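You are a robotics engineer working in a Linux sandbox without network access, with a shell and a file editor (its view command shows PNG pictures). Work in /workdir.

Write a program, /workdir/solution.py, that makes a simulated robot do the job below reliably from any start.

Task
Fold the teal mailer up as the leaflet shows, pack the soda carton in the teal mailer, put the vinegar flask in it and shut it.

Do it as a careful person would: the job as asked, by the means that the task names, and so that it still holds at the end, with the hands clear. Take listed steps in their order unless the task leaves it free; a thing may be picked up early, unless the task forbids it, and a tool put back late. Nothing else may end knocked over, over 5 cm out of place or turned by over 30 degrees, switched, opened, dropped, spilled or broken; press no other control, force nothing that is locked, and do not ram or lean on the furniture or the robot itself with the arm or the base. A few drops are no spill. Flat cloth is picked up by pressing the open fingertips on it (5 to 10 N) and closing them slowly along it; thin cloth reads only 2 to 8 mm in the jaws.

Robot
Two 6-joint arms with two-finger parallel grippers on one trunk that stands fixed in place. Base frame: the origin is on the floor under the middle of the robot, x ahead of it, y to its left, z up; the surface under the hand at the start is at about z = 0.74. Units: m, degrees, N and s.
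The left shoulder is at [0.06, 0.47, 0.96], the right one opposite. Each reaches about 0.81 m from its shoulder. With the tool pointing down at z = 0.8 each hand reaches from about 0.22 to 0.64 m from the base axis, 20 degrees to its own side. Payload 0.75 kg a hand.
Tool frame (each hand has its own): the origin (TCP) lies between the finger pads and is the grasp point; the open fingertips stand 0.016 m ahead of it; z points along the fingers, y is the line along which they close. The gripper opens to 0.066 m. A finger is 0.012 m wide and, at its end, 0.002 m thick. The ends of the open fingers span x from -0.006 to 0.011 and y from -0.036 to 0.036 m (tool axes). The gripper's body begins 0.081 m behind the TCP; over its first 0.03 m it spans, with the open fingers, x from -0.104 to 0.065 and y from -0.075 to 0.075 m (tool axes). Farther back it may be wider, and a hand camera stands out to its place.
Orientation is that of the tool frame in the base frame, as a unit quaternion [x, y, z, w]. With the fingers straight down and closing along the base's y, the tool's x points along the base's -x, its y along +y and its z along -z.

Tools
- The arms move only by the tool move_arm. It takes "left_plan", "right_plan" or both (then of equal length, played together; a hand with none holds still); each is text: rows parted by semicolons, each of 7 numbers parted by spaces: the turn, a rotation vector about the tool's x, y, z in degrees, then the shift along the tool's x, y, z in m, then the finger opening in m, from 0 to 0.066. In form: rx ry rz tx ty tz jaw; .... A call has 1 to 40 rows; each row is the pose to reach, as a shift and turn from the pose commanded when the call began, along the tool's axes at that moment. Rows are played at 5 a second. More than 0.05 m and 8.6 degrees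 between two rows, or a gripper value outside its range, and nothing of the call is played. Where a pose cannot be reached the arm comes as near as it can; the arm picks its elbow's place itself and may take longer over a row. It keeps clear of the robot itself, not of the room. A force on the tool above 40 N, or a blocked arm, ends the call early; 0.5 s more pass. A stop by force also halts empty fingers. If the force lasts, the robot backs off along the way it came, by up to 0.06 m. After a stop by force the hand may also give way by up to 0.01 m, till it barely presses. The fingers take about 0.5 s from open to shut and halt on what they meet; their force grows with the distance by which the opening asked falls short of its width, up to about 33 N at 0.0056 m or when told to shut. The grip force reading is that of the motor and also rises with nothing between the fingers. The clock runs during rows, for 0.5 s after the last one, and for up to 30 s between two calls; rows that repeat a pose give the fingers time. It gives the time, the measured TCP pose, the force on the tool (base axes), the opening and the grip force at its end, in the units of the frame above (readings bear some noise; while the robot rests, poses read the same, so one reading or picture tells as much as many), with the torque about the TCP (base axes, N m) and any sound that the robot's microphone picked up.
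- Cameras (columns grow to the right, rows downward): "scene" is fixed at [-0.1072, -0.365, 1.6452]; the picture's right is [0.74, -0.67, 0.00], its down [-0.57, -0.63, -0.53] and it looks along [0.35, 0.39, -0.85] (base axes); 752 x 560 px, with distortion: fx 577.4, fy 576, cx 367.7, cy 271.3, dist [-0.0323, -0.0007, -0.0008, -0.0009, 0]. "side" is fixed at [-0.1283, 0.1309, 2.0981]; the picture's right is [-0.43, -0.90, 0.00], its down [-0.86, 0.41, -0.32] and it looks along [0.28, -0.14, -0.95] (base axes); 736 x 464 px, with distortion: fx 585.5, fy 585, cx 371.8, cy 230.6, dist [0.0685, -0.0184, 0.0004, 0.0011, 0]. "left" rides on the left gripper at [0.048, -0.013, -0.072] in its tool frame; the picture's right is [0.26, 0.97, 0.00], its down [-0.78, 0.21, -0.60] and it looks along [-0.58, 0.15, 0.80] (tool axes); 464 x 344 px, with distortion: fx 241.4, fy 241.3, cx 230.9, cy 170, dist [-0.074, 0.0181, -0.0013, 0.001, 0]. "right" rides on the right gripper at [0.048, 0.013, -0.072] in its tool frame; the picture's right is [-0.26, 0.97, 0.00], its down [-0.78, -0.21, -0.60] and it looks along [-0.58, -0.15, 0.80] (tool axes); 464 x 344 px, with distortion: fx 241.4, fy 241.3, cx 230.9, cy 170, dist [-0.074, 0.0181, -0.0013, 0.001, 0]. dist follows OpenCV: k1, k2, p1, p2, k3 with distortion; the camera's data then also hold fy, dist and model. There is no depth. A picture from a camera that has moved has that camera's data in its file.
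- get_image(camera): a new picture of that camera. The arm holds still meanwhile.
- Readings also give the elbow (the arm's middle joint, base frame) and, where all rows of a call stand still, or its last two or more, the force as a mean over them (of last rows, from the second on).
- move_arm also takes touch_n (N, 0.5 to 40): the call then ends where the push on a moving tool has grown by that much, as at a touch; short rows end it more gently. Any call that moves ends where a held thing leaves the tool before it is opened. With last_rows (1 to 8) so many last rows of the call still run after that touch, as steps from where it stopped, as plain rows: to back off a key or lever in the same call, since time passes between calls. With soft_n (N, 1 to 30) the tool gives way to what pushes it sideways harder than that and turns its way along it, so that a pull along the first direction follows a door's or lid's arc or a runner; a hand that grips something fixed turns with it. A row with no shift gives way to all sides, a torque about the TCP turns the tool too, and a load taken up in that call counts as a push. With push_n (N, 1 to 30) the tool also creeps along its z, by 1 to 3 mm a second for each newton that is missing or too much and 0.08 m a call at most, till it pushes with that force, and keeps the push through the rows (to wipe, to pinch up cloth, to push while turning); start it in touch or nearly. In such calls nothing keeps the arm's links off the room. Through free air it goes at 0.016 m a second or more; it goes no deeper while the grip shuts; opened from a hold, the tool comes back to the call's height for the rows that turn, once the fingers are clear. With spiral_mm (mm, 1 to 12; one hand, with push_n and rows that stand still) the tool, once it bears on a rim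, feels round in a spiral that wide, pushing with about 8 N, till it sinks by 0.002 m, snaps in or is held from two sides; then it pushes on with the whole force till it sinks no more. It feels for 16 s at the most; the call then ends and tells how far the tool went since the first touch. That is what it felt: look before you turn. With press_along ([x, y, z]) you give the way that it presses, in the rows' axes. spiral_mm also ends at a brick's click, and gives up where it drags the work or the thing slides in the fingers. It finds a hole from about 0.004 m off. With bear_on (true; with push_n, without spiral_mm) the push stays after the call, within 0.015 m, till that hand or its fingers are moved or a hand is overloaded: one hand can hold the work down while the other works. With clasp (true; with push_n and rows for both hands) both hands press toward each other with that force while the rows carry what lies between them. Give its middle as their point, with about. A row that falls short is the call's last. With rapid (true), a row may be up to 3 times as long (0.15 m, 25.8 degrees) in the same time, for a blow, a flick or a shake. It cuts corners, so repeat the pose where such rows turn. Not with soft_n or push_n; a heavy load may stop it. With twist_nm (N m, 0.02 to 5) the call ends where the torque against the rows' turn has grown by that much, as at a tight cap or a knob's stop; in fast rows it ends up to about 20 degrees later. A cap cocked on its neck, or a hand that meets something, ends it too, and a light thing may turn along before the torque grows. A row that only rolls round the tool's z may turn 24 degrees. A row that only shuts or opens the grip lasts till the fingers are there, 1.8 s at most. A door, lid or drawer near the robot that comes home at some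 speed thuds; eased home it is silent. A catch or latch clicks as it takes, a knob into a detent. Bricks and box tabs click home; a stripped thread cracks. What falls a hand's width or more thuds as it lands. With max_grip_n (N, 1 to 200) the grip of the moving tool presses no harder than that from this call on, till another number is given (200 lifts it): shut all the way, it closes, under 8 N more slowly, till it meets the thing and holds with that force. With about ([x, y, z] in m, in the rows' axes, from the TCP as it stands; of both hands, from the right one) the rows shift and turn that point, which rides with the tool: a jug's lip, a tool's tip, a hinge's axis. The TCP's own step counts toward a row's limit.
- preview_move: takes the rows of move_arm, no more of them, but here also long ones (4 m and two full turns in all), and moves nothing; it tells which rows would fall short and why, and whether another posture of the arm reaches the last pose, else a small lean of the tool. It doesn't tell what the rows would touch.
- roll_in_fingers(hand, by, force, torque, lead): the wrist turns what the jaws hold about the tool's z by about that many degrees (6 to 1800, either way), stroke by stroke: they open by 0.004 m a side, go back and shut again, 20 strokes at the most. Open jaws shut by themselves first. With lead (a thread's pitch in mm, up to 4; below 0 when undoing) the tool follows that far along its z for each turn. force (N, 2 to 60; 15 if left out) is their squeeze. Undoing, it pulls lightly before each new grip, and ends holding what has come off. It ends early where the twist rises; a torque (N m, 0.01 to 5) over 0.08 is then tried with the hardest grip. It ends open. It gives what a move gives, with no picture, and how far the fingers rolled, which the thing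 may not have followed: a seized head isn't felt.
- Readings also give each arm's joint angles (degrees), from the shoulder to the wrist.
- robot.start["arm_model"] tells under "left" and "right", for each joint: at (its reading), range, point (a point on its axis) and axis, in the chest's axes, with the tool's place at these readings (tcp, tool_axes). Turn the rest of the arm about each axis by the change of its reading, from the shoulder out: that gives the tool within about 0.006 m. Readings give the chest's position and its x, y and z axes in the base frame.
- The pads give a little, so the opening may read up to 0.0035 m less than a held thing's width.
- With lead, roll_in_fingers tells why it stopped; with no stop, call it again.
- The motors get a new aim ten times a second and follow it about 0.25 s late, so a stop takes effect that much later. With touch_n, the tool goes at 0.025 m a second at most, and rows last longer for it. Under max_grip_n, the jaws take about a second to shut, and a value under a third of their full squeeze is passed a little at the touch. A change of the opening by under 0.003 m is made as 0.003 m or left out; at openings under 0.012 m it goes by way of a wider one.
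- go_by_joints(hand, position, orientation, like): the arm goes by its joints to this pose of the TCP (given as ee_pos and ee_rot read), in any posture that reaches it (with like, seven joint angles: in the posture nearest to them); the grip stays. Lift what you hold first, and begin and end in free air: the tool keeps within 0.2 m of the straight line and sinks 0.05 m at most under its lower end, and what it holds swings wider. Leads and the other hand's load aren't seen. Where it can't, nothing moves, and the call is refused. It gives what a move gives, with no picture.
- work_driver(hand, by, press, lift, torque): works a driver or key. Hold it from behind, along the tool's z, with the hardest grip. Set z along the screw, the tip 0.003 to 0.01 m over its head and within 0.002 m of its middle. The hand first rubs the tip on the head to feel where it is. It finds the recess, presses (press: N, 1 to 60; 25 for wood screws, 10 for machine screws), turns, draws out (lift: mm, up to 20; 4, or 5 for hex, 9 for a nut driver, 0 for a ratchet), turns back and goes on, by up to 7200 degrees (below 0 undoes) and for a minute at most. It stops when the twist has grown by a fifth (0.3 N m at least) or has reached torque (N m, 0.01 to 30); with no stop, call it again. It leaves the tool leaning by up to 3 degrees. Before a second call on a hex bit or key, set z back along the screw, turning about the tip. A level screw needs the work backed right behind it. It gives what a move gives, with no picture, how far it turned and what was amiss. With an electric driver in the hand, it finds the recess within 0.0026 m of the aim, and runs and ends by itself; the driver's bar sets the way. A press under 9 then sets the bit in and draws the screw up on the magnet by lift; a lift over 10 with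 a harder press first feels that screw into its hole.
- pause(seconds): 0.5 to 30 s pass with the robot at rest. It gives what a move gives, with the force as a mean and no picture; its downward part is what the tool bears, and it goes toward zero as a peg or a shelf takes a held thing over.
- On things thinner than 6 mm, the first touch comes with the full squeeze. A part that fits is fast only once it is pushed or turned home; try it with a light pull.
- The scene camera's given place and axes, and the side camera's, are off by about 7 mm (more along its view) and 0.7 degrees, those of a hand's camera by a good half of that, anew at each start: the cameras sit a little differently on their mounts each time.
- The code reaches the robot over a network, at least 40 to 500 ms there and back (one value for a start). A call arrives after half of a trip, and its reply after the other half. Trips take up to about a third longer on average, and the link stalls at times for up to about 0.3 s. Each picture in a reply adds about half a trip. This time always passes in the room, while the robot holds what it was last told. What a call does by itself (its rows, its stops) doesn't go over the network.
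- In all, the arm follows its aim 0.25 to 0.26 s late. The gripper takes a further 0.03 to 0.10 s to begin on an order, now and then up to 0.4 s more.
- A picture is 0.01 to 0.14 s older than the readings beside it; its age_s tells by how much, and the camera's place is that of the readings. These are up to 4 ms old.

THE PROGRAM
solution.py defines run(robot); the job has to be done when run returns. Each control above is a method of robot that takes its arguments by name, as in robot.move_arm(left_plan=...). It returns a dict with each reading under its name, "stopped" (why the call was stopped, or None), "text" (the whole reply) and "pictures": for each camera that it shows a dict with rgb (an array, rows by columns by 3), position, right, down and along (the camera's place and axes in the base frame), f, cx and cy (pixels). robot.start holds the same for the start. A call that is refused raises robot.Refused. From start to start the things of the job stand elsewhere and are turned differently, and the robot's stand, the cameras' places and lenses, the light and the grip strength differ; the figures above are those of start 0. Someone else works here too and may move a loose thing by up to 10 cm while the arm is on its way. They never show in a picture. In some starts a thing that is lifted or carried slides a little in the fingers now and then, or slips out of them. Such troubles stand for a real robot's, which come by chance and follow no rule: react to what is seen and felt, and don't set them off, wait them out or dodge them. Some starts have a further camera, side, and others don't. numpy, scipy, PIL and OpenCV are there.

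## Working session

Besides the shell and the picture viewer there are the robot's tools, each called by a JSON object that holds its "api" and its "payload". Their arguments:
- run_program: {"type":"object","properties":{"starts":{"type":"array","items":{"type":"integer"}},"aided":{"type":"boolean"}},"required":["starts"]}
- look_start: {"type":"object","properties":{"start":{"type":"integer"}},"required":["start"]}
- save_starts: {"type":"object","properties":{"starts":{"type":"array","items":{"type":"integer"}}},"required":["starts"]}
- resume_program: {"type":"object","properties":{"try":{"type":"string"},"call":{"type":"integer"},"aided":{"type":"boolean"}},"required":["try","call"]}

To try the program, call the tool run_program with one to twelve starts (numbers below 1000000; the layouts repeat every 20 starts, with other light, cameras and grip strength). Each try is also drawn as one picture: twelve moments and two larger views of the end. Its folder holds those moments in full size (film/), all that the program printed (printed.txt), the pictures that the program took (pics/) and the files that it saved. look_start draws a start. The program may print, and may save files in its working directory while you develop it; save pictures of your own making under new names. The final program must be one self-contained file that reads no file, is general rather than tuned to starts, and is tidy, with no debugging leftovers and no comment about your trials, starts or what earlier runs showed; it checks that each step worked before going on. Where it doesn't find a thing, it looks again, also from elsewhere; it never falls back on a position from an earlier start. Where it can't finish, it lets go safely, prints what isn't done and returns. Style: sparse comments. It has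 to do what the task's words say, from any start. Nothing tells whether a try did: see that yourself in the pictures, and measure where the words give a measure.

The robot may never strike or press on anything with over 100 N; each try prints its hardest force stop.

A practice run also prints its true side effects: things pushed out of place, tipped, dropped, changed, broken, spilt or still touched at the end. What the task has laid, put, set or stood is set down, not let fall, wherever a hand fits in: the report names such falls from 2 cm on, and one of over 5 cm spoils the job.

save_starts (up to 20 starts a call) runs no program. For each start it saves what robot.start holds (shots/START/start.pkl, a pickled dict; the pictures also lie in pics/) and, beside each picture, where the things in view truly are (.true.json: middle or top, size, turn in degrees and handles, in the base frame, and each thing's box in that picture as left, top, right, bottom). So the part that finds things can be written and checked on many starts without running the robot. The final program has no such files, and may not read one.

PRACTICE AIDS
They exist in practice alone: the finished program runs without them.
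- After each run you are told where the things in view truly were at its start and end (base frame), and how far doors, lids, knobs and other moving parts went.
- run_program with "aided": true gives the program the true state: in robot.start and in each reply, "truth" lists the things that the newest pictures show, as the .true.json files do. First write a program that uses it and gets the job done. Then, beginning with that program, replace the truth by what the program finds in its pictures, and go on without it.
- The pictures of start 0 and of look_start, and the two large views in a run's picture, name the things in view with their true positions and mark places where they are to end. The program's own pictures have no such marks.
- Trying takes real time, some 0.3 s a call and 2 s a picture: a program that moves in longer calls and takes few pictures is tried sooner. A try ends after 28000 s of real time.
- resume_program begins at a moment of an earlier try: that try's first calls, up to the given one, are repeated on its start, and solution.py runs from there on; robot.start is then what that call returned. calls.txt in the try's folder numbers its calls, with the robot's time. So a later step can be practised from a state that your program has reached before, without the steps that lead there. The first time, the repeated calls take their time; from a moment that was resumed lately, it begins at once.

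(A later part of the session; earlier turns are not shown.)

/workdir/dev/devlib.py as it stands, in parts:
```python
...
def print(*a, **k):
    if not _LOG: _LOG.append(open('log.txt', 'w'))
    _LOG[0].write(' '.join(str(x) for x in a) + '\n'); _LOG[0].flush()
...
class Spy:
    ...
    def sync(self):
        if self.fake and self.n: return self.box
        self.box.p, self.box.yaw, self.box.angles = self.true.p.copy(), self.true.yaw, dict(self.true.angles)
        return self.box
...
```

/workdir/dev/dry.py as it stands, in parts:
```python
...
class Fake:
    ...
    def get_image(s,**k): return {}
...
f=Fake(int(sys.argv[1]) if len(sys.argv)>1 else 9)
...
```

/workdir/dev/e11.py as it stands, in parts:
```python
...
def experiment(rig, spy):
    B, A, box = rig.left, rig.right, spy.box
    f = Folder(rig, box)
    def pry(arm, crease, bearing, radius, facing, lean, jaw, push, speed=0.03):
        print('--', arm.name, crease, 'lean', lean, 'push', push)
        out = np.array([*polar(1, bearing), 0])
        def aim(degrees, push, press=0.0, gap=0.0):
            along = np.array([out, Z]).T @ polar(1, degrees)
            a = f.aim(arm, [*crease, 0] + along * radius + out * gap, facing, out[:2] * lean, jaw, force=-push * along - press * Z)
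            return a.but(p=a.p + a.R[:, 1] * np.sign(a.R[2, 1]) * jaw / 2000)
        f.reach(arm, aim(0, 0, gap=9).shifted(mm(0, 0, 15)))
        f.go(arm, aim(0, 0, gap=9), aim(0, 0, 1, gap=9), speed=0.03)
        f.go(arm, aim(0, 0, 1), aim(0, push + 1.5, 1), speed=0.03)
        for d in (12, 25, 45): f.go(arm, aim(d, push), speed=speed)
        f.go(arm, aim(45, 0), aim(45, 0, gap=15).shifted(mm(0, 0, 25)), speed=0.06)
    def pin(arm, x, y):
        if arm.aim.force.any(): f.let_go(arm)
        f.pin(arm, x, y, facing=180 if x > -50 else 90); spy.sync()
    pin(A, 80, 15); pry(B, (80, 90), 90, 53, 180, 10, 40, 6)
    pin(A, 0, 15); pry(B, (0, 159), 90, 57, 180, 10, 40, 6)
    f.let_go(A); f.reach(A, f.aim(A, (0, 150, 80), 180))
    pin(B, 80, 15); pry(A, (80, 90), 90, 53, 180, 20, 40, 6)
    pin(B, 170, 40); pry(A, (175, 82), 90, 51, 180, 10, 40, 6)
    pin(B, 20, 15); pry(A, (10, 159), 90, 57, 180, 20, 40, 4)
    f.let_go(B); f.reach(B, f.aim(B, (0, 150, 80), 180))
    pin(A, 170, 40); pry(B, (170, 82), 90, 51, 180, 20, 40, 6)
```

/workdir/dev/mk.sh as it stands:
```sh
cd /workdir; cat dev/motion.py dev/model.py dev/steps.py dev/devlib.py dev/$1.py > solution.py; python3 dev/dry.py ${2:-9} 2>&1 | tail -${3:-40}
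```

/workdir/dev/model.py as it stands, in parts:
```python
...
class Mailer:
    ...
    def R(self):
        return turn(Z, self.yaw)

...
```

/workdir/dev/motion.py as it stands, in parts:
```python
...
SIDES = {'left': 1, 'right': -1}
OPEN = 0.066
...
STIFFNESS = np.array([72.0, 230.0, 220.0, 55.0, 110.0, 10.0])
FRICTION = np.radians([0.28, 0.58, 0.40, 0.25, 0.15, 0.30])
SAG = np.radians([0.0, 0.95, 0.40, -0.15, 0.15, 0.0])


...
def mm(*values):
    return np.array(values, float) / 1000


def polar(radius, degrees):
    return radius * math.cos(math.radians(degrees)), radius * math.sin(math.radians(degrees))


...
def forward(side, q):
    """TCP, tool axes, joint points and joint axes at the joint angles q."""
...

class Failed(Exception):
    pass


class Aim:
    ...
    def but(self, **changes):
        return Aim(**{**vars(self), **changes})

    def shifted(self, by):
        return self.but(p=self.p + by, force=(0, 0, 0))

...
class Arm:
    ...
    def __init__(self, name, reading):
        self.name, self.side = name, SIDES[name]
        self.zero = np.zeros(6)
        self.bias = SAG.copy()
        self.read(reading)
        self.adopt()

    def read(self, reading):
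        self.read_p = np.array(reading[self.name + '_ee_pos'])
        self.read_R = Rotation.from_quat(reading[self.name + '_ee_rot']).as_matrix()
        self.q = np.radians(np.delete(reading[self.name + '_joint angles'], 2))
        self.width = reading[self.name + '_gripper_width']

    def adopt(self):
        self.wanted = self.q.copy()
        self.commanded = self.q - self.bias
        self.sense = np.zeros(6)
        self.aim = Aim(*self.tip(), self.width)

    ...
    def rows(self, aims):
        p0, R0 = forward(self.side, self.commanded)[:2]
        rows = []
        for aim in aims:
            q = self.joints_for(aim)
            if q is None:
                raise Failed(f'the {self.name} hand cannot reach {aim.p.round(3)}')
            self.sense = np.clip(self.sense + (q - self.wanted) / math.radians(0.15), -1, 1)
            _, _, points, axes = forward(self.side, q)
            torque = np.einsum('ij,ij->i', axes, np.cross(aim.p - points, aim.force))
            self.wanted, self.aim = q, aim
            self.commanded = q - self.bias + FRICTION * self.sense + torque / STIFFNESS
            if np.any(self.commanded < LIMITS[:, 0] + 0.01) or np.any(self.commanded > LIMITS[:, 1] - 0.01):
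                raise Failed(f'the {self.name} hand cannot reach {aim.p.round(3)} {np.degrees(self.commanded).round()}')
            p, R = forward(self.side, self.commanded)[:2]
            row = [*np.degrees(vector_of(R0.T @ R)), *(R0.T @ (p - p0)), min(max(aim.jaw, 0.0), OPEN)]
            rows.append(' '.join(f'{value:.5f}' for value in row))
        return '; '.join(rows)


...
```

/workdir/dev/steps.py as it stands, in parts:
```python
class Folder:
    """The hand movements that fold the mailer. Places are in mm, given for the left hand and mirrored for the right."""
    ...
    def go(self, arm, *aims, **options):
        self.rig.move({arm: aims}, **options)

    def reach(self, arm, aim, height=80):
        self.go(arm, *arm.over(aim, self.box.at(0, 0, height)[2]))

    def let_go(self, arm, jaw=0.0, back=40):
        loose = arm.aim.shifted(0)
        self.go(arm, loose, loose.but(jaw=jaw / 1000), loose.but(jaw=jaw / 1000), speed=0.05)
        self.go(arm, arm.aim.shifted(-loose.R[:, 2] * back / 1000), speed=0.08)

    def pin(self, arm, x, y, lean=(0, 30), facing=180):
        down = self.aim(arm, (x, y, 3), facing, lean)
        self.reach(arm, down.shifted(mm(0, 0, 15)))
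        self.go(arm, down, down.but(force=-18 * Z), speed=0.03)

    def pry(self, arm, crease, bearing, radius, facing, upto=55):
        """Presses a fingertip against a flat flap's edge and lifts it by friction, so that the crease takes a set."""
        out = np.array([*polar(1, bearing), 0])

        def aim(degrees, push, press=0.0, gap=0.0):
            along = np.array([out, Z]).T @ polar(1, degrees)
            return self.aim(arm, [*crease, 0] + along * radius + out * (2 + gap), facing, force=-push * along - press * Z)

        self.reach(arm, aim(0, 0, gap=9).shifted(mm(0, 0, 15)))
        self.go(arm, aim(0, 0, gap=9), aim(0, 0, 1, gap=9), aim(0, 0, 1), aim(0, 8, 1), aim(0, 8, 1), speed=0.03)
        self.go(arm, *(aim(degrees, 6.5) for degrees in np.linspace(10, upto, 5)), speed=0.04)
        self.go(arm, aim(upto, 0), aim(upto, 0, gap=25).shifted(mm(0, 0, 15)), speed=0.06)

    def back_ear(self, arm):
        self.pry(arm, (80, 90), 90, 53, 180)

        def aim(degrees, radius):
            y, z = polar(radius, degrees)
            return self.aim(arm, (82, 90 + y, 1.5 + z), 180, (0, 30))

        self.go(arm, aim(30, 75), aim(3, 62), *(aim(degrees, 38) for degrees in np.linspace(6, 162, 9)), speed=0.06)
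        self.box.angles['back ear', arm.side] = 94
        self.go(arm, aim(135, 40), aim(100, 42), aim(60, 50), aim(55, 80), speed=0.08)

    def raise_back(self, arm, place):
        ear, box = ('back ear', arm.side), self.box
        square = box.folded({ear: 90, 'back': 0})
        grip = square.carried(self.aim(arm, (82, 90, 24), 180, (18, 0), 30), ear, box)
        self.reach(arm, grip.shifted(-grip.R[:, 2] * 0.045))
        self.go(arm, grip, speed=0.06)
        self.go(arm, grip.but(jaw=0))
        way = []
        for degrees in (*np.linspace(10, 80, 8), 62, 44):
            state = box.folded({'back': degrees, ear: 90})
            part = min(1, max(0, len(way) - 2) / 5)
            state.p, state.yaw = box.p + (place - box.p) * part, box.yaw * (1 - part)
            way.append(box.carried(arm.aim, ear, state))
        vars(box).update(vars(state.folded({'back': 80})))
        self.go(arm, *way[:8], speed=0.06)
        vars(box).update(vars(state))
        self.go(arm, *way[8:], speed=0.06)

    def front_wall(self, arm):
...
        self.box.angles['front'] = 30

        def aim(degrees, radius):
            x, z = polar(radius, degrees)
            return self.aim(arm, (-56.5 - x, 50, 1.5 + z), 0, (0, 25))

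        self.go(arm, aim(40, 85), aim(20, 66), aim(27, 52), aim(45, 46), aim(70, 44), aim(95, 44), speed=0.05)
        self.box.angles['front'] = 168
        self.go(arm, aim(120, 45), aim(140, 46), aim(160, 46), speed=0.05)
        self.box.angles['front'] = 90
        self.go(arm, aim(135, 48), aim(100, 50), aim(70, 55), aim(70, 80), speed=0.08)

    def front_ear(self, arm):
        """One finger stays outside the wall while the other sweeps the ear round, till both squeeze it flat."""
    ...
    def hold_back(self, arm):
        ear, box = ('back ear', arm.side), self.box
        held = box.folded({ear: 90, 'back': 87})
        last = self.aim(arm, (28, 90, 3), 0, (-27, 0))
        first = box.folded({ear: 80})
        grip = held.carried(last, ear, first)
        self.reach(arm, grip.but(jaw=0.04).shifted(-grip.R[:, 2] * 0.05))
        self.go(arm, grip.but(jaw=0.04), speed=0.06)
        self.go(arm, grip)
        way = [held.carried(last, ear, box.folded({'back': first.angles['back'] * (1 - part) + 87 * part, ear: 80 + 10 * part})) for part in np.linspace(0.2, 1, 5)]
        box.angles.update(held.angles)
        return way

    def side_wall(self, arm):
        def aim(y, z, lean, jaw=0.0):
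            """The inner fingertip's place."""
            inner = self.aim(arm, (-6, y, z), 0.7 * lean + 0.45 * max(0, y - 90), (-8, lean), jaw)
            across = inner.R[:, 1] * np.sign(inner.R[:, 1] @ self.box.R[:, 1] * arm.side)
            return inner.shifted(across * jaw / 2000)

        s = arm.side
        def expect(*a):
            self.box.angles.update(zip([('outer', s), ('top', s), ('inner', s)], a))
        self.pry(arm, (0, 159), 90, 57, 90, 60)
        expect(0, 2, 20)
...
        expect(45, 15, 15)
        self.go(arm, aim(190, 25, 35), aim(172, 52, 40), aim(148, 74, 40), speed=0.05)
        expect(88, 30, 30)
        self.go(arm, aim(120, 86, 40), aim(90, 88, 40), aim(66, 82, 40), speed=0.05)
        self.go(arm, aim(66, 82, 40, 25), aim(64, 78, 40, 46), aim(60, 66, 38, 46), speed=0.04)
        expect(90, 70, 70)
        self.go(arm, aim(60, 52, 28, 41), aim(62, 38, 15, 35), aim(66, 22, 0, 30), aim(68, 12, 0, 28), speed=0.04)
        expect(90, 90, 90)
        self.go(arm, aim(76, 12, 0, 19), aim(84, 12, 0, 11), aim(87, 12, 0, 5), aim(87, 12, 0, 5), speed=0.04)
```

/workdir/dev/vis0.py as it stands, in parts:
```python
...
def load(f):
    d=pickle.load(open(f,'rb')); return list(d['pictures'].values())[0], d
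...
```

```bash
cd /workdir/dev && cat > fric.py <<'E'
import sys,pickle,glob
from motion import *
np.set_printoptions(precision=3,suppress=True,linewidth=200)
im=np.full((2*300,6*260,3),255,np.uint8)
for row,(h,s) in enumerate(SIDES.items()):
  A=[];B=[];G=[];SE=[]
  for run in sys.argv[1:]:
    last=None
    for n,name,r,st in pickle.load(open(glob.glob('/workdir/runs/%03d_*/hist.pkl'%int(run))[0],'rb')):
        if 'time' not in r: continue
        st=pickle.loads(st)['arms'][h]; aim=st['aim'][1]
        same=last is not None and np.allclose(last,st['commanded']); last=st['commanded']
        if same or aim['force'].any() or aim['p'][2]<0.763: continue
        if run=='14' and n>41: continue
        q=np.radians(np.delete(r[h+'_joint angles'],2)); p,R,P,ax=forward(s,q)
        tau=np.einsum('ij,ij->i',ax,np.cross(p-P,r[h+'_wrist_force'])+r[h+'_moment'])
        M=[(1,0.79,P[1]*0.33+P[2]*0.67),(2,0.32,(P[2]+P[3])/2),(3,0.41,(P[3]+P[4])/2),(4,0.115,P[4]),(5,0.84,p+R@[-0.01,0,-0.09])]
        G.append([sum(np.cross(c-P[j],[0,0,-9.81*m])@ax[j] for k,m,c in M if k>=j) for j in range(6)])
        A.append(np.degrees(q-st['commanded']));B.append(tau); SE.append(st['sense'])
  A,B,G,SE=map(np.array,(A,B,G,SE))
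  for j in range(6):
    ok=abs(SE[:,j])>.99
    M=np.c_[G[:,j],np.ones(len(A)),-SE[:,j],-SE[:,j]*abs(G[:,j])][ok]
    r=least_squares(lambda c:np.r_[M@c-A[ok,j],c*0.02],np.zeros(4),loss='soft_l1',f_scale=0.05)
    print(h,j,ok.sum(),'g,c,f,fg',r.x,'res med %.2f p90 %.2f'%tuple(np.percentile(abs(r.fun),[50,90])),'tau',np.median(B[SE[:,j]>.99,j]).round(2),np.median(B[SE[:,j]<-.99,j]).round(2))
    g=G[:,j] if j else G[:,1]
    for gi,a,se in zip(g,A[:,j],SE[:,j]): cv2.circle(im,(int(j*260+10+240*(gi-g.min())/np.ptp(g)),int(row*300+200-a*70)),2,(255,0,0) if se>.99 else (0,0,255) if se<-.99 else (0,160,0),-1)
  for a in (-1,0,1,2): cv2.line(im,(0,row*300+200-a*70),(2000,row*300+200-a*70),(200,200,200) if a else (0,0,0))
cv2.imwrite('/tmp/a.png',im)
E
python3 fric.py 12 13 14 15 16
```

```text
left 0 46 g,c,f,fg [ 0.    -0.098  0.275  0.   ] res med 0.06 p90 0.18 tau -0.34 0.1
left 1 46 g,c,f,fg [ 0.156 -0.045  0.403  0.051] res med 0.06 p90 0.22 tau -1.14 0.59
left 2 41 g,c,f,fg [ 0.089  0.175 -0.635  0.3  ] res med 0.13 p90 0.39 tau -2.26 1.94
left 3 46 g,c,f,fg [ 1.188 -0.176  0.167 -0.395] res med 0.10 p90 0.43 tau 0.07 0.12
left 4 46 g,c,f,fg [ 0.829 -0.044  0.133 -0.427] res med 0.13 p90 0.31 tau -1.81 -0.23
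left 5 45 g,c,f,fg [-1.458  0.169  0.229  0.427] res med 0.14 p90 0.55 tau -0.06 0.07
right 0 55 g,c,f,fg [ 0.    -0.04   0.219  0.   ] res med 0.08 p90 0.21 tau -0.18 -0.0
right 1 54 g,c,f,fg [ 0.173 -0.199  0.058  0.082] res med 0.10 p90 0.27 tau -1.5 0.5
right 2 55 g,c,f,fg [-0.463  2.032  1.837 -0.435] res med 0.13 p90 0.46 tau -2.0 3.0
right 3 51 g,c,f,fg [ 1.441 -0.09  -0.037  0.852] res med 0.15 p90 0.38 tau 0.16 0.04
right 4 54 g,c,f,fg [-0.106  0.098 -0.081  1.118] res med 0.13 p90 0.45 tau -1.41 -0.33
right 5 51 g,c,f,fg [-1.608  0.017  0.335 -0.204] res med 0.19 p90 0.51 tau -0.07 0.05
```

View /tmp/a.png

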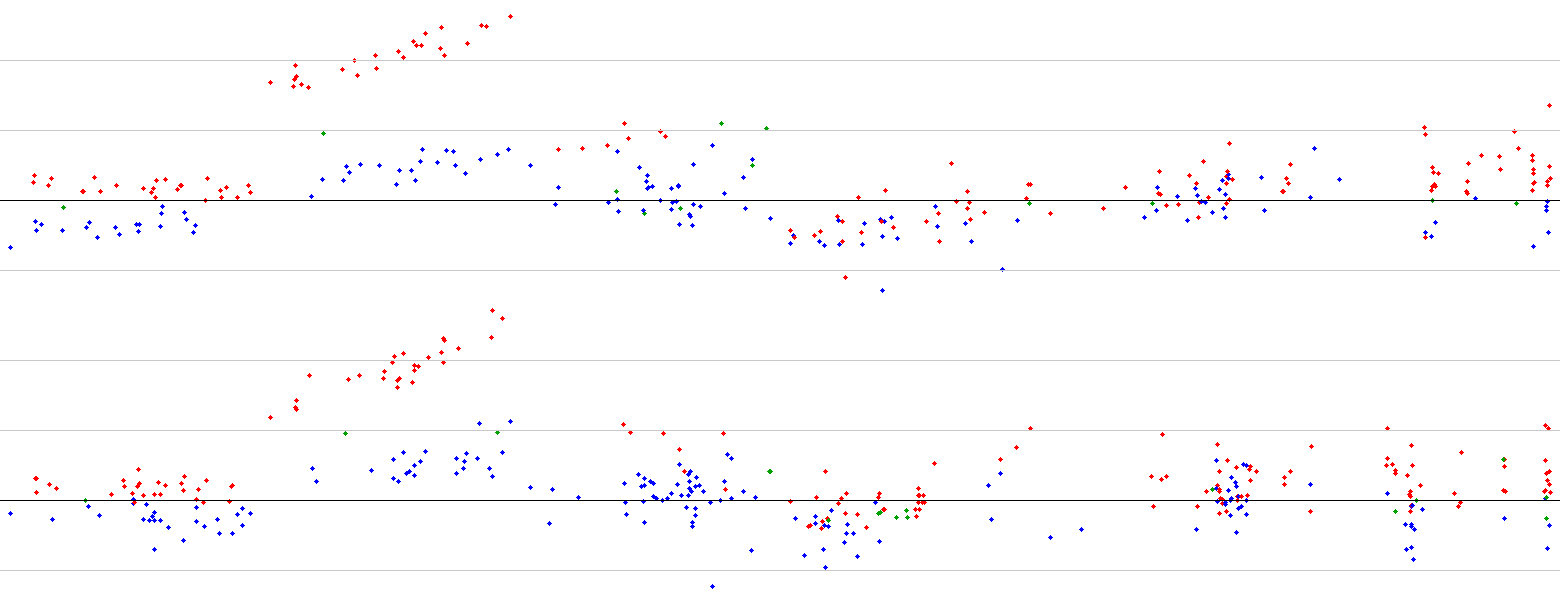

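```bash
cd /workdir && python3 - <<'E'
s=open('dev/motion.py').read()
s=s.replace('''FRICTION = np.radians([0.28, 0.58, 0.40, 0.25, 0.15, 0.30])
SAG = np.radians([0.0, 0.95, 0.40, -0.15, 0.15, 0.0])
''','''FRICTION = np.radians([0.25, 0.22, 0.20, 0.08, 0.08, 0.28])
FRICTION_PER_LOAD = np.radians([0.0, 0.068, 0.07, 0.0, 0.0, 0.0])
SAG_PER_LOAD = np.radians([0.0, 0.15, 0.14, 1.3, 0.5, 0.0])
''')
s=s.replace('''class Failed(Exception):''','''def torques(side, q, point, force):
    _, _, points, axes = forward(side, q)
    return np.einsum('ij,ij->i', axes, np.cross(point - points, force))


def own_weight(side, q):
    p, R, points, _ = forward(side, q)
    masses = (0.81, points[2], 2), (0.56, points[4], 3), (0.84, p + R @ mm(-15, 0, -90), 6)
    return sum(torques(side, q, at, -9.81 * mass * Z) * (np.arange(6) < joints) for mass, at, joints in masses)


class Failed(Exception):''')
s=s.replace("        self.bias = SAG.copy()\n","")
s=s.replace("self.commanded = self.q - self.bias","self.commanded = self.q - SAG_PER_LOAD * own_weight(self.side, self.q)")
s=s.replace('''            _, _, points, axes = forward(self.side, q)
            torque = np.einsum('ij,ij->i', axes, np.cross(aim.p - points, aim.force))
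            self.wanted, self.aim = q, aim
            self.commanded = q - self.bias + FRICTION * self.sense + torque / STIFFNESS
''','''            weight, push = own_weight(self.side, q), torques(self.side, q, aim.p, aim.force)
            friction = FRICTION + FRICTION_PER_LOAD * np.abs(weight - push)
            self.wanted, self.aim = q, aim
            self.commanded = q - SAG_PER_LOAD * weight + friction * self.sense + push / STIFFNESS
''')
open('dev/motion.py','w').write(s)
s=open('dev/e11.py').read()
s=s.replace("180, 10, 40, 6","180, 8, 45, 7").replace("180, 20, 40, 6","180, 8, 45, 7").replace("180, 20, 40, 4","180, 8, 45, 7")
s=s.replace("""        f.go(arm, aim(0, 0, gap=9), aim(0, 0, 1, gap=9), speed=0.03)
        f.go(arm, aim(0, 0, 1),""","""        f.go(arm, aim(0, 0, gap=9), aim(0, 0, 2, gap=9), aim(0, 0, 2),""").replace("push + 1.5, 1)","push + 1.5, 2)")
open('dev/e11.py','w').write(s)
E
sh dev/mk.sh e11 9 1
python3 - <<'E'
import pickle,sys,numpy as np
sys.path.insert(0,'/workdir/dev')
from motion import *
np.set_printoptions(precision=4,suppress=True)
for s in (0,1,9,12):
    d=pickle.load(open(f'/workdir/shots/{s}/start.pkl','rb'))
    for h in SIDES:
        q=np.radians(np.delete(d[h+'_joint angles'],2)); print(s,h,d[h+'_ee_pos'],d[h+'_ee_rot'],d[h+'_joint angles'],d[h+'_wrist_force'],np.degrees(SAG_PER_LOAD*own_weight(SIDES[h],q)).round(2))
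E
```

```text
dry ok 132 s 60 calls
0 left [0.3146, 0.1623, 1.0424] [0.001, 1.0, 0.009, -0.007] [50.4, 8.6, 0.0, 82.4, 0.0, 90.2, 50.2] [0.1, -0.2, 0.3] [ 0.    0.96  0.59  0.12  0.03 -0.  ]
0 right [0.3361, -0.1054, 0.981] [-0.003, 1.0, -0.009, -0.007] [52.9, 21.3, 0.0, 75.8, 0.1, 84.2, 52.5] [0.0, 0.8, -1.2] [ 0.    1.16  0.58  0.12  0.03 -0.  ]
1 left [0.3701, 0.1937, 1.0208] [0.0, 1.0, 0.007, -0.008] [41.7, 12.0, 0.0, 82.0, 0.0, 87.3, 41.6] [-0.2, 0.3, 0.8] [ 0.    1.02  0.59  0.11  0.04 -0.  ]
1 right [0.2823, -0.0577, 1.0606] [-0.004, 1.0, -0.011, -0.006] [61.6, 24.3, 0.0, 55.8, 0.0, 101.3, 61.2] [0.1, -0.8, -0.5] [ 0.    1.19  0.57  0.14  0.02 -0.  ]
9 left [0.3265, 0.1363, 1.0058] [0.002, 1.0, 0.009, -0.007] [51.4, 14.5, 0.0, 81.2, 0.0, 85.6, 51.1] [-0.5, -0.1, 0.7] [ 0.    1.06  0.58  0.12  0.03 -0.  ]
9 right [0.4154, -0.2533, 1.024] [-0.002, 1.0, -0.006, -0.009] [31.4, 12.1, 0.0, 81.2, -0.1, 88.0, 31.1] [-0.3, 0.2, 0.2] [ 0.    1.02  0.59  0.08  0.04 -0.  ]
12 left [0.3097, 0.172, 1.0576] [0.002, 1.0, 0.008, -0.006] [50.0, 6.4, 0.0, 82.5, 0.0, 92.3, 49.8] [0.0, 0.0, 0.5] [ 0.    0.93  0.59  0.12  0.03 -0.  ]
12 right [0.2755, -0.0855, 1.0648] [-0.001, 1.0, -0.01, -0.006] [60.7, 17.7, 0.0, 65.3, 0.1, 98.4, 60.5] [0.6, -0.2, -0.6] [ 0.    1.1   0.58  0.14  0.02 -0.  ]
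```

{"api": "run_program", "payload": {"starts": [9], "aided": true}}

```text
start 9: the program ran to its end; ended at 133 s after 60 calls; force stops 0; side effects: ck box lid is still touched; picture: runs/017_start9/film.png
truly, at the start (base frame, m): teal mailer middle [0.342, -0.02, 0.75], turned -90.0 degrees; soda carton middle [0.42, 0.328, 0.764], turned 124.0 degrees; teal mailer inside top [0.346, -0.02, 0.752], turned -90.0 degrees; vinegar flask middle [0.389, -0.374, 0.761], turned -18.0 degrees; teal mailer left wall top middle [0.342, 0.136, 0.75], turned to -0.0 degrees (shut 90.0, open 0.0); teal mailer left inner wall middle [0.342, 0.168, 0.75], turned to -0.0 degrees (shut 90.0, open 0.0); teal mailer left outer wall middle [0.342, 0.103, 0.75], turned to 0.0 degrees (shut 90.0, open 0.0); teal mailer left front ear middle [0.257, 0.095, 0.75], turned to -0.0 degrees (shut 90.0, open 0.0); teal mailer left back ear middle [0.427, 0.095, 0.75], turned to 0.0 degrees (shut 90.0, open 0.0); teal mailer right inner wall middle [0.342, -0.208, 0.75], turned to -0.0 degrees (shut 90.0, open 0.0); teal mailer right wall top middle [0.342, -0.176, 0.75], turned to -0.0 degrees (shut 90.0, open 0.0); teal mailer right back ear middle [0.427, -0.135, 0.75], turned to 0.0 degrees (shut 90.0, open 0.0); teal mailer right outer wall middle [0.342, -0.143, 0.75], turned to 0.0 degrees (shut 90.0, open 0.0); teal mailer front wall middle [0.256, -0.02, 0.75], turned to 0.0 degrees (shut 90.0, open 0.0); teal mailer back wall middle [0.428, -0.02, 0.75], turned to -0.0 degrees (shut 90.0, open 0.0); teal mailer right lid wing middle [0.513, -0.124, 0.75], turned to 0.0 degrees (shut 90.0, open 0.0)
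truly, at the end (base frame, m): teal mailer middle [0.351, -0.025, 0.751], turned -90.0 degrees; soda carton middle [0.42, 0.328, 0.764], turned 124.0 degrees; teal mailer inside top [0.355, -0.025, 0.752], turned -90.0 degrees; vinegar flask middle [0.389, -0.374, 0.761], turned -18.0 degrees; teal mailer lid middle [0.522, -0.024, 0.75], turned to 0.0 degrees (shut 90.0, open 0.0); teal mailer right lid wing middle [0.523, -0.127, 0.756], turned to 13.8 degrees (shut 90.0, open 0.0); teal mailer left lid wing middle [0.522, 0.079, 0.75], turned to 0.0 degrees (shut 90.0, open 0.0); teal mailer back wall middle [0.438, -0.025, 0.75], turned to -0.0 degrees (shut 90.0, open 0.0); teal mailer tuck flap middle [0.603, -0.024, 0.75], turned to 0.0 degrees (shut 90.0, open 0.0); teal mailer left back ear middle [0.436, 0.09, 0.757], turned to 14.1 degrees (shut 90.0, open 0.0); cleaning kit board middle [0.42, -0.02, 0.744], turned -90.0 degrees; teal mailer right back ear middle [0.436, -0.138, 0.757], turned to 15.8 degrees (shut 90.0, open 0.0); teal mailer left outer wall middle [0.351, 0.098, 0.751], turned to 0.1 degrees (shut 90.0, open 0.0); teal mailer left wall top middle [0.351, 0.131, 0.751], turned to -1.4 degrees (shut 90.0, open 0.0); teal mailer right outer wall middle [0.352, -0.148, 0.751], turned to 0.2 degrees (shut 90.0, open 0.0); teal mailer left inner wall middle [0.351, 0.163, 0.751], turned to 1.9 degrees (shut 90.0, open 0.0)
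truly, parts that move: teal mailer left wall top turns from 90 (shut) to 0 (open) degrees: -0 at the start, -1.5 to 14.3 on the way, -1.4 at the end; teal mailer left inner wall turns from 90 (shut) to 0 (open) degrees: -0 at the start, -0 to 16.4 on the way, 1.9 at the end; teal mailer left outer wall turns from 90 (shut) to 0 (open) degrees: 0 at the start, 0 to 2.7 on the way, 0.1 at the end; teal mailer left front ear turns from 90 (shut) to 0 (open) degrees: -0 at the start, -0 to -0 on the way, 0 at the end; teal mailer left back ear turns from 90 (shut) to 0 (open) degrees: 0 at the start, 0 to 35.7 on the way, 14.1 at the end; teal mailer right inner wall turns from 90 (shut) to 0 (open) degrees: -0 at the start, -0 to 20.1 on the way, 5.6 at the end; teal mailer right wall top turns from 90 (shut) to 0 (open) degrees: -0 at the start, -1.6 to 13.5 on the way, -1.6 at the end; teal mailer right back ear turns from 90 (shut) to 0 (open) degrees: 0 at the start, 0 to 38.8 on the way, 15.8 at the end
```

```bash
cd /workdir && cut -c1-110 runs/017_start9/log.txt | grep -v 'w 0.0'
```

```text
-- left (80, 90) lean 8 push 7
3 l 80,130,18 e -2,2,-2 F 1,-1,1 w 45.0 | box 342,-19,0.0
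4 l 80,121,3 e 4,-1,3 F -8,19,11 w 46.4 | box 342,-20,0.0
5 l 80,120,14 e 3,0,-1 F 6,4,-6 w 46.0 | LBE 8
6 l 80,116,26 e 3,3,-2 F 4,6,-6 w 45.7 | LBE 18
7 l 80,105,41 e 3,6,-4 F 0,9,-2 w 45.9 | LBE 35
8 l 80,120,66 e -1,1,-3 F 8,-9,-3 w 45.0 | LBE 14
-- left (0, 159) lean 8 push 7
13 l 0,203,18 e -2,2,-3 F 0,-1,4 w 45.0 | 
14 l 0,194,3 e 1,2,2 F -8,18,17 w 46.8 | 
15 l 0,192,15 e 1,4,-4 F 2,10,-7 w 46.4 | LOW 2
16 l 0,188,27 e 1,6,-5 F 1,9,-5 w 46.2 | LIW 6 LWT 6 LOW 1
17 l 0,177,43 e 1,11,-8 F 0,12,-2 w 46.4 | LIW 16 LWT 14 LOW 0
18 l 0,192,68 e -1,0,-2 F 6,-6,-4 w 45.0 | LIW 1 LWT -1
-- right (80, 90) lean 8 push 7
24 r 80,-130,18 e -2,-1,-2 F -1,1,3 w 44.5 | 
25 r 80,-121,3 e 2,-1,1 F -3,-14,8 w 46.0 | tilt 0/0
26 r 80,-120,14 e 1,-1,-2 F 4,-6,-5 w 45.9 | RBE 9 tilt 0/1
27 r 80,-116,26 e 1,-3,-3 F 2,-8,-5 w 45.6 | RBE 19
28 r 80,-105,41 e 2,-6,-4 F 1,-8,-1 w 45.5 | RBE 38 box 345,-21,0.0
29 r 80,-120,66 e 0,0,-1 F 7,8,-4 w 44.5 | RBE 15
-- right (175, 82) lean 8 push 7
34 r 175,-120,18 e -1,-3,-3 F 2,1,3 w 44.5 | 
35 r 175,-111,3 e 3,-4,1 F -13,-20,7 w 46.2 | 
36 r 175,-110,14 e 3,-5,-4 F 11,-2,-5 w 46.0 | RLW 6 box 348,-24,0.0
37 r 175,-106,25 e 3,-6,-4 F 0,-10,-3 w 45.7 | RLW 19
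38 r 175,-96,39 e 3,-10,-7 F -8,-14,1 w 45.6 | RLW 34
39 r 175,-111,64 e 0,0,-1 F 13,10,-4 w 44.5 | RLW 13
-- right (10, 159) lean 8 push 7
44 r 10,-203,18 e -2,1,0 F 1,0,3 w 44.5 | 
45 r 10,-194,3 e -1,-6,1 F -10,-22,16 w 46.7 | 
46 r 10,-192,15 e -2,-7,-6 F -1,-12,-7 w 46.5 | ROW 2
47 r 10,-188,27 e -2,-9,-6 F -3,-14,-4 w 46.4 | RIW 8 RWT 8 ROW 0
48 r 10,-177,43 e -1,-14,-6 F -3,-16,1 w 46.5 | RIW 20 RWT 13 flask 389,-373,761/-18/0
49 r 10,-192,68 e -3,-1,-2 F 4,4,-4 w 44.5 | RIW 5 RWT -1
-- left (170, 82) lean 8 push 7
55 l 170,120,18 e -1,3,-6 F -2,1,3 w 45.0 | 
56 l 170,111,3 e 0,-5,4 F -10,16,7 w 45.8 | 
57 l 170,110,14 e -14,-13,-5 F 3,2,-5 w 45.8 | box 351,-25,0.0
58 l 170,106,25 e -16,-21,0 F -1,2,-3 w 45.0 | 
59 l 170,96,39 e -15,-13,-8 F -14,12,2 w 45.0 | 
60 l 170,111,64 e -1,0,-2 F 16,-12,-2 w 45.0 | 
```

```bash
cd /workdir
python3 - <<'E'
s=open('dev/steps.py').read()
a=s.index("    def pry("); b=s.index("    def back_ear(")
s=s[:a]+'''    def pry(self, arm, crease, bearing, radius, upto, jaw=45, aside=0):
        """Presses a pad against a flat flap's edge and lifts it by friction, so that the crease takes a set."""
        out = np.array([*polar(1, bearing), 0])

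        def aim(degrees, push=0.0, press=0.0, gap=0.0):
            along, against = (np.column_stack([out, Z]) @ polar(1, part * degrees) for part in (1, 0.7))
            pad = self.aim(arm, [*crease, 0] + along * radius + out * gap, 270 - bearing, 8 * out[:2] + [0, aside], jaw,
                           -push * against - press * Z)
            return pad.but(p=pad.p + pad.R[:, 1] * np.sign(pad.R[2, 1]) * pad.jaw / 2)

        self.reach(arm, aim(0, gap=9).shifted(mm(0, 0, 15)))
        self.go(arm, aim(0, gap=9), aim(0, 0, 2, gap=9), aim(0, 0, 2), aim(0, 8.5, 2), aim(0, 8.5, 2), speed=0.03)
        self.go(arm, *(aim(degrees, 7) for degrees in np.linspace(10, upto, 5)), speed=0.035)
        self.go(arm, aim(upto), aim(upto, gap=12).shifted(mm(0, 0, 20)), speed=0.06)

'''+s[b:]
s=s.replace("self.pry(arm, (80, 90), 90, 53, 180)","self.pry(arm, (78, 90), 90, 53, 65)")
s=s.replace("aim(30, 75), aim(3, 62)","aim(55, 85), aim(30, 75), aim(3, 62)").replace("np.linspace(6, 162, 9)","np.linspace(6, 164, 9)")
s=s.replace("self.pry(arm, (-56.5, 22), 180, 58.5, 0, 60)","self.pry(arm, (-56.5, 35), 180, 58.5, 72, 56, 12)")
s=s.replace("(-56.5 - x, 50, 1.5 + z), 0, (0, 25))","(-56.5 - x, 50, 1.5 + z), np.interp(degrees, (40, 110), (90, 10)), (np.interp(degrees, (60, 110), (-15, 0)), 25))")
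s=s.replace("        self.pry(arm, (0, 159), 90, 57, 90, 60)\n","")
s=s.replace("last = self.aim(arm, (28, 90, 3), 0, (-27, 0))","last = self.aim(arm, (26, 90, 16), 0, (-30, 0))")
s=s.replace("""        expect(0, 2, 20)
        self.go(arm, aim(226, 60, 15), aim(226, 30, 25), aim(224, 3, 25), aim(203, 5, 30), speed=0.06)
""","""        self.reach(arm, aim(220, 8, 25))
        self.go(arm, aim(203, 8, 30), speed=0.06)
""")
s=s.replace('''    def raise_back(''','''    def side_edge(self, arm):
        self.pry(arm, (10, 157), 90, 59, 90)
        self.box.angles['inner', arm.side] = 28

    def raise_back(''')
open('dev/steps.py','w').write(s)
E
cat > dev/e10.py <<'E'
RESUME = None
def experiment(rig, spy):
    B, A, box = rig.left, rig.right, spy.box
    f = Folder(rig, box)
    def look(*arms):
        for a in arms: spy.get_image(camera=getattr(a, 'name', a))
        spy.sync()
    def view(arm):
        f.reach(arm, f.aim(arm, (-40, 150, 110), 110, (-10, 20), 66), 100); look(arm)
    f.pin(A, 42, 15); look(B)
    f.back_ear(B); f.side_edge(B); f.let_go(A); view(A)
    f.pin(B, 42, 15); look(A)
    f.back_ear(A); f.side_edge(A); f.let_go(B); view(B)
    f.raise_back(A, np.array([0.385, -0.02, 0.749])); look(B)
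    f.let_go(A, 30, 55); look(B)
    f.pin(A, 22, 25, (0, 26)); look(B)
    f.front_wall(B); view(B)
    f.front_ear(B); view(B)
E
sh dev/mk.sh e10
```

```text
5 l f+-back earL -1
11 l f+-innerL -1
19 l rail-back earL 9
22 r f--back earR -1
28 r f--innerR -1
37 r f+-back earR -1; r f--back earR -1
38 r cam-front 10; r cam-front earR 10
45 r rail-back earR 2; r d405-lid 9; r d405-wingR 7
48 l f--front -1
51 l rail-plate 1
57 l f--front -1
59 l f+-front 1; l f+-front earL -1
dry ok 154 s 62 calls
```

```bash
cd /workdir && python3 - <<'E'
s=open('dev/steps.py').read()
s=s.replace("np.interp(degrees, (40, 110), (90, 10)), (np.interp(degrees, (60, 110), (-15, 0)), 25))","15, (-8, 25))")
s=s.replace("aim(40, 85), aim(20, 66)","aim(60, 88), aim(40, 80), aim(18, 66)").replace("aim(27, 52)","aim(24, 53)")
open('dev/steps.py','w').write(s)
E
sed -i 's/22, 25, (0, 26)/22, 32, (0, 21)/' dev/e10.py; sh dev/mk.sh e10 9 8
```

```text
28 r f--innerR -1
37 r f+-back earR -1; r f--back earR -1
38 r cam-front 10; r cam-front earR 10
45 r rail-back earR 8
48 l f--front -1
57 l f--front -1
59 l f+-front 1; l f+-front earL -1
dry ok 155 s 62 calls
```

{"api": "run_program", "payload": {"starts": [9], "aided": true}}

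```text
start 9: the program ran to its end; ended at 161 s after 62 calls; force stops 0; side effects: ck box is still touched; picture: runs/018_start9/film.png
truly, at the start (base frame, m): teal mailer middle [0.342, -0.02, 0.75], turned -90.0 degrees; soda carton middle [0.42, 0.328, 0.764], turned 124.0 degrees; teal mailer inside top [0.346, -0.02, 0.752], turned -90.0 degrees; vinegar flask middle [0.389, -0.374, 0.761], turned -18.0 degrees; teal mailer left wall top middle [0.342, 0.136, 0.75], turned to -0.0 degrees (shut 90.0, open 0.0); teal mailer left inner wall middle [0.342, 0.168, 0.75], turned to -0.0 degrees (shut 90.0, open 0.0); teal mailer left outer wall middle [0.342, 0.103, 0.75], turned to 0.0 degrees (shut 90.0, open 0.0); teal mailer left front ear middle [0.257, 0.095, 0.75], turned to -0.0 degrees (shut 90.0, open 0.0); teal mailer left back ear middle [0.427, 0.095, 0.75], turned to 0.0 degrees (shut 90.0, open 0.0); teal mailer right inner wall middle [0.342, -0.208, 0.75], turned to -0.0 degrees (shut 90.0, open 0.0); teal mailer right wall top middle [0.342, -0.176, 0.75], turned to -0.0 degrees (shut 90.0, open 0.0); teal mailer right back ear middle [0.427, -0.135, 0.75], turned to 0.0 degrees (shut 90.0, open 0.0); teal mailer right outer wall middle [0.342, -0.143, 0.75], turned to 0.0 degrees (shut 90.0, open 0.0); teal mailer front wall middle [0.256, -0.02, 0.75], turned to 0.0 degrees (shut 90.0, open 0.0); teal mailer back wall middle [0.428, -0.02, 0.75], turned to -0.0 degrees (shut 90.0, open 0.0); teal mailer right lid wing middle [0.513, -0.124, 0.75], turned to 0.0 degrees (shut 90.0, open 0.0)
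truly, at the end (base frame, m): teal mailer middle [0.389, -0.019, 0.75], turned -92.0 degrees; soda carton middle [0.42, 0.328, 0.764], turned 124.0 degrees; teal mailer inside top [0.393, -0.019, 0.752], turned -92.0 degrees; vinegar flask middle [0.389, -0.374, 0.761], turned -18.0 degrees; cleaning kit board middle [0.42, -0.02, 0.744], turned -90.0 degrees; teal mailer back wall middle [0.47, -0.022, 0.766], turned to 31.0 degrees (shut 90.0, open 0.0); teal mailer right back ear middle [0.454, -0.111, 0.786], turned to 89.1 degrees (shut 90.0, open 0.0); teal mailer right outer wall middle [0.385, -0.142, 0.751], turned to 0.1 degrees (shut 90.0, open 0.0); teal mailer left inner wall middle [0.394, 0.159, 0.772], turned to 47.6 degrees (shut 90.0, open 0.0); teal mailer front wall middle [0.303, -0.017, 0.751], turned to 0.2 degrees (shut 90.0, open 0.0); teal mailer right wall top middle [0.384, -0.175, 0.751], turned to 0.7 degrees (shut 90.0, open 0.0); teal mailer left front ear middle [0.307, 0.098, 0.751], turned to 0.1 degrees (shut 90.0, open 0.0); teal mailer left wall top middle [0.393, 0.137, 0.751], turned to 0.8 degrees (shut 90.0, open 0.0); teal mailer right front ear middle [0.3, -0.131, 0.751], turned to 0.1 degrees (shut 90.0, open 0.0); teal mailer left outer wall middle [0.392, 0.104, 0.751], turned to 0.0 degrees (shut 90.0, open 0.0); teal mailer left back ear middle [0.459, 0.069, 0.786], turned to 89.0 degrees (shut 90.0, open 0.0)
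truly, parts that move: teal mailer left wall top turns from 90 (shut) to 0 (open) degrees: -0 at the start, -0 to 2.5 on the way, 0.8 at the end; teal mailer left inner wall turns from 90 (shut) to 0 (open) degrees: -0 at the start, -0 to 94.4 on the way, 47.6 at the end; teal mailer left outer wall turns from 90 (shut) to 0 (open) degrees: 0 at the start, -0.1 to 0.1 on the way, 0 at the end; teal mailer left front ear turns from 90 (shut) to 0 (open) degrees: -0 at the start, -0 to 0.1 on the way, 0.1 at the end; teal mailer left back ear turns from 90 (shut) to 0 (open) degrees: 0 at the start, 0 to 172 on the way, 89 at the end; teal mailer right inner wall turns from 90 (shut) to 0 (open) degrees: -0 at the start, -0 to 95.7 on the way, 48 at the end; teal mailer right wall top turns from 90 (shut) to 0 (open) degrees: -0 at the start, -0 to 3.7 on the way, 0.7 at the end; teal mailer right back ear turns from 90 (shut) to 0 (open) degrees: 0 at the start, 0 to 170.3 on the way, 89.1 at the end
```

```bash
cd /workdir && cut -c1-130 runs/018_start9/log.txt | grep -v '| $' | grep -v 'pic [a-z]* $'
```

```text
1 r 42,-15,18 e -2,1,-1 F 1,1,3 w 0.0 | tilt 0/0 carton 420,328,764/124/0 flask 389,-374,761/-18/0 board 420,-20,744/-90/0 box 342
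2 r 42,-15,3 e -3,2,0 F 1,-1,21 w 0.0 | box 343,-19,0.0
6 l 78,90,51 e 3,2,2 F -7,13,12 w 45.7 | LBE 64
7 l 78,102,71 e -2,1,-2 F 8,-11,-4 w 45.0 | LBE 32
8 l 82,53,12 e 1,3,-1 F -6,8,4 w 0.0 | LBE 172
9 l 82,136,67 e -1,-1,-1 F 8,-6,-4 w 0.0 | LBE 89
12 l 10,135,62 e 0,-1,1 F -3,7,7 w 45.4 | LIW 94 LWT 2
13 l 10,147,82 e -3,-1,-1 F 6,-8,-3 w 45.5 | LIW 48 LWT 0
14 r 42,-15,3 e -1,3,1 F -1,-2,4 w 0.0 | box 343,-18,0.0
15 r 42,-35,38 e -2,2,-1 F 6,7,-6 w 0.0 | box 343,-19,0.0
19 l 42,15,3 e -1,-1,2 F -1,2,22 w 0.0 | box 345,-23,0.0
23 r 78,-90,51 e 2,5,4 F -4,-9,10 w 44.2 | RBE 75
24 r 78,-102,71 e 1,1,-1 F 8,8,-3 w 43.9 | RBE 37
25 r 82,-53,12 e 2,1,-1 F -3,-2,4 w 0.0 | RBE 170
26 r 82,-136,67 e -2,0,-1 F 7,6,-5 w 0.0 | RBE 89
29 r 10,-135,62 e 1,3,0 F -3,-5,7 w 45.1 | RIW 95 RWT 3 box 345,-22,0.0
30 r 10,-147,82 e -2,1,-2 F 6,7,-4 w 45.1 | RIW 48 RWT 0
31 l 42,15,3 e -1,-1,2 F -7,10,9 w 0.0 | box 345,-23,0.0
32 l 42,35,38 e -2,-1,-2 F 7,-8,-5 w 0.0 | box 345,-22,0.0
37 r 82,-88,24 e 0,0,0 F 14,12,0 w 1.8 | RBE 94 LIW 47 tilt 0/1 box 344,-20,0.5
38 r 39,-90,31 e -3,2,-1 F 1,1,4 w 1.8 | RBE 87 BW 77 FW 1 box 384,-13,-2.0
39 r 59,-90,35 e 1,-2,-1 F -6,-7,2 w 1.8 | RBE 89 BW 41 box 386,-21,0.5
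40 pic left box 386,-20,0.0
41 r 59,-90,35 e 0,-1,-1 F -6,-8,2 w 29.8 | BW 31 tilt 0/0
45 r 22,-32,3 e 1,-1,0 F 2,2,21 w 0.0 | box 386,-19,0.0
48 l -87,35,4 e 3,-3,3 F -12,8,10 w 57.0 | FW 0 box 386,-20,0.0
49 l -47,35,60 e 10,11,-8 F -7,8,2 w 56.0 | box 389,-19,-1.5
```

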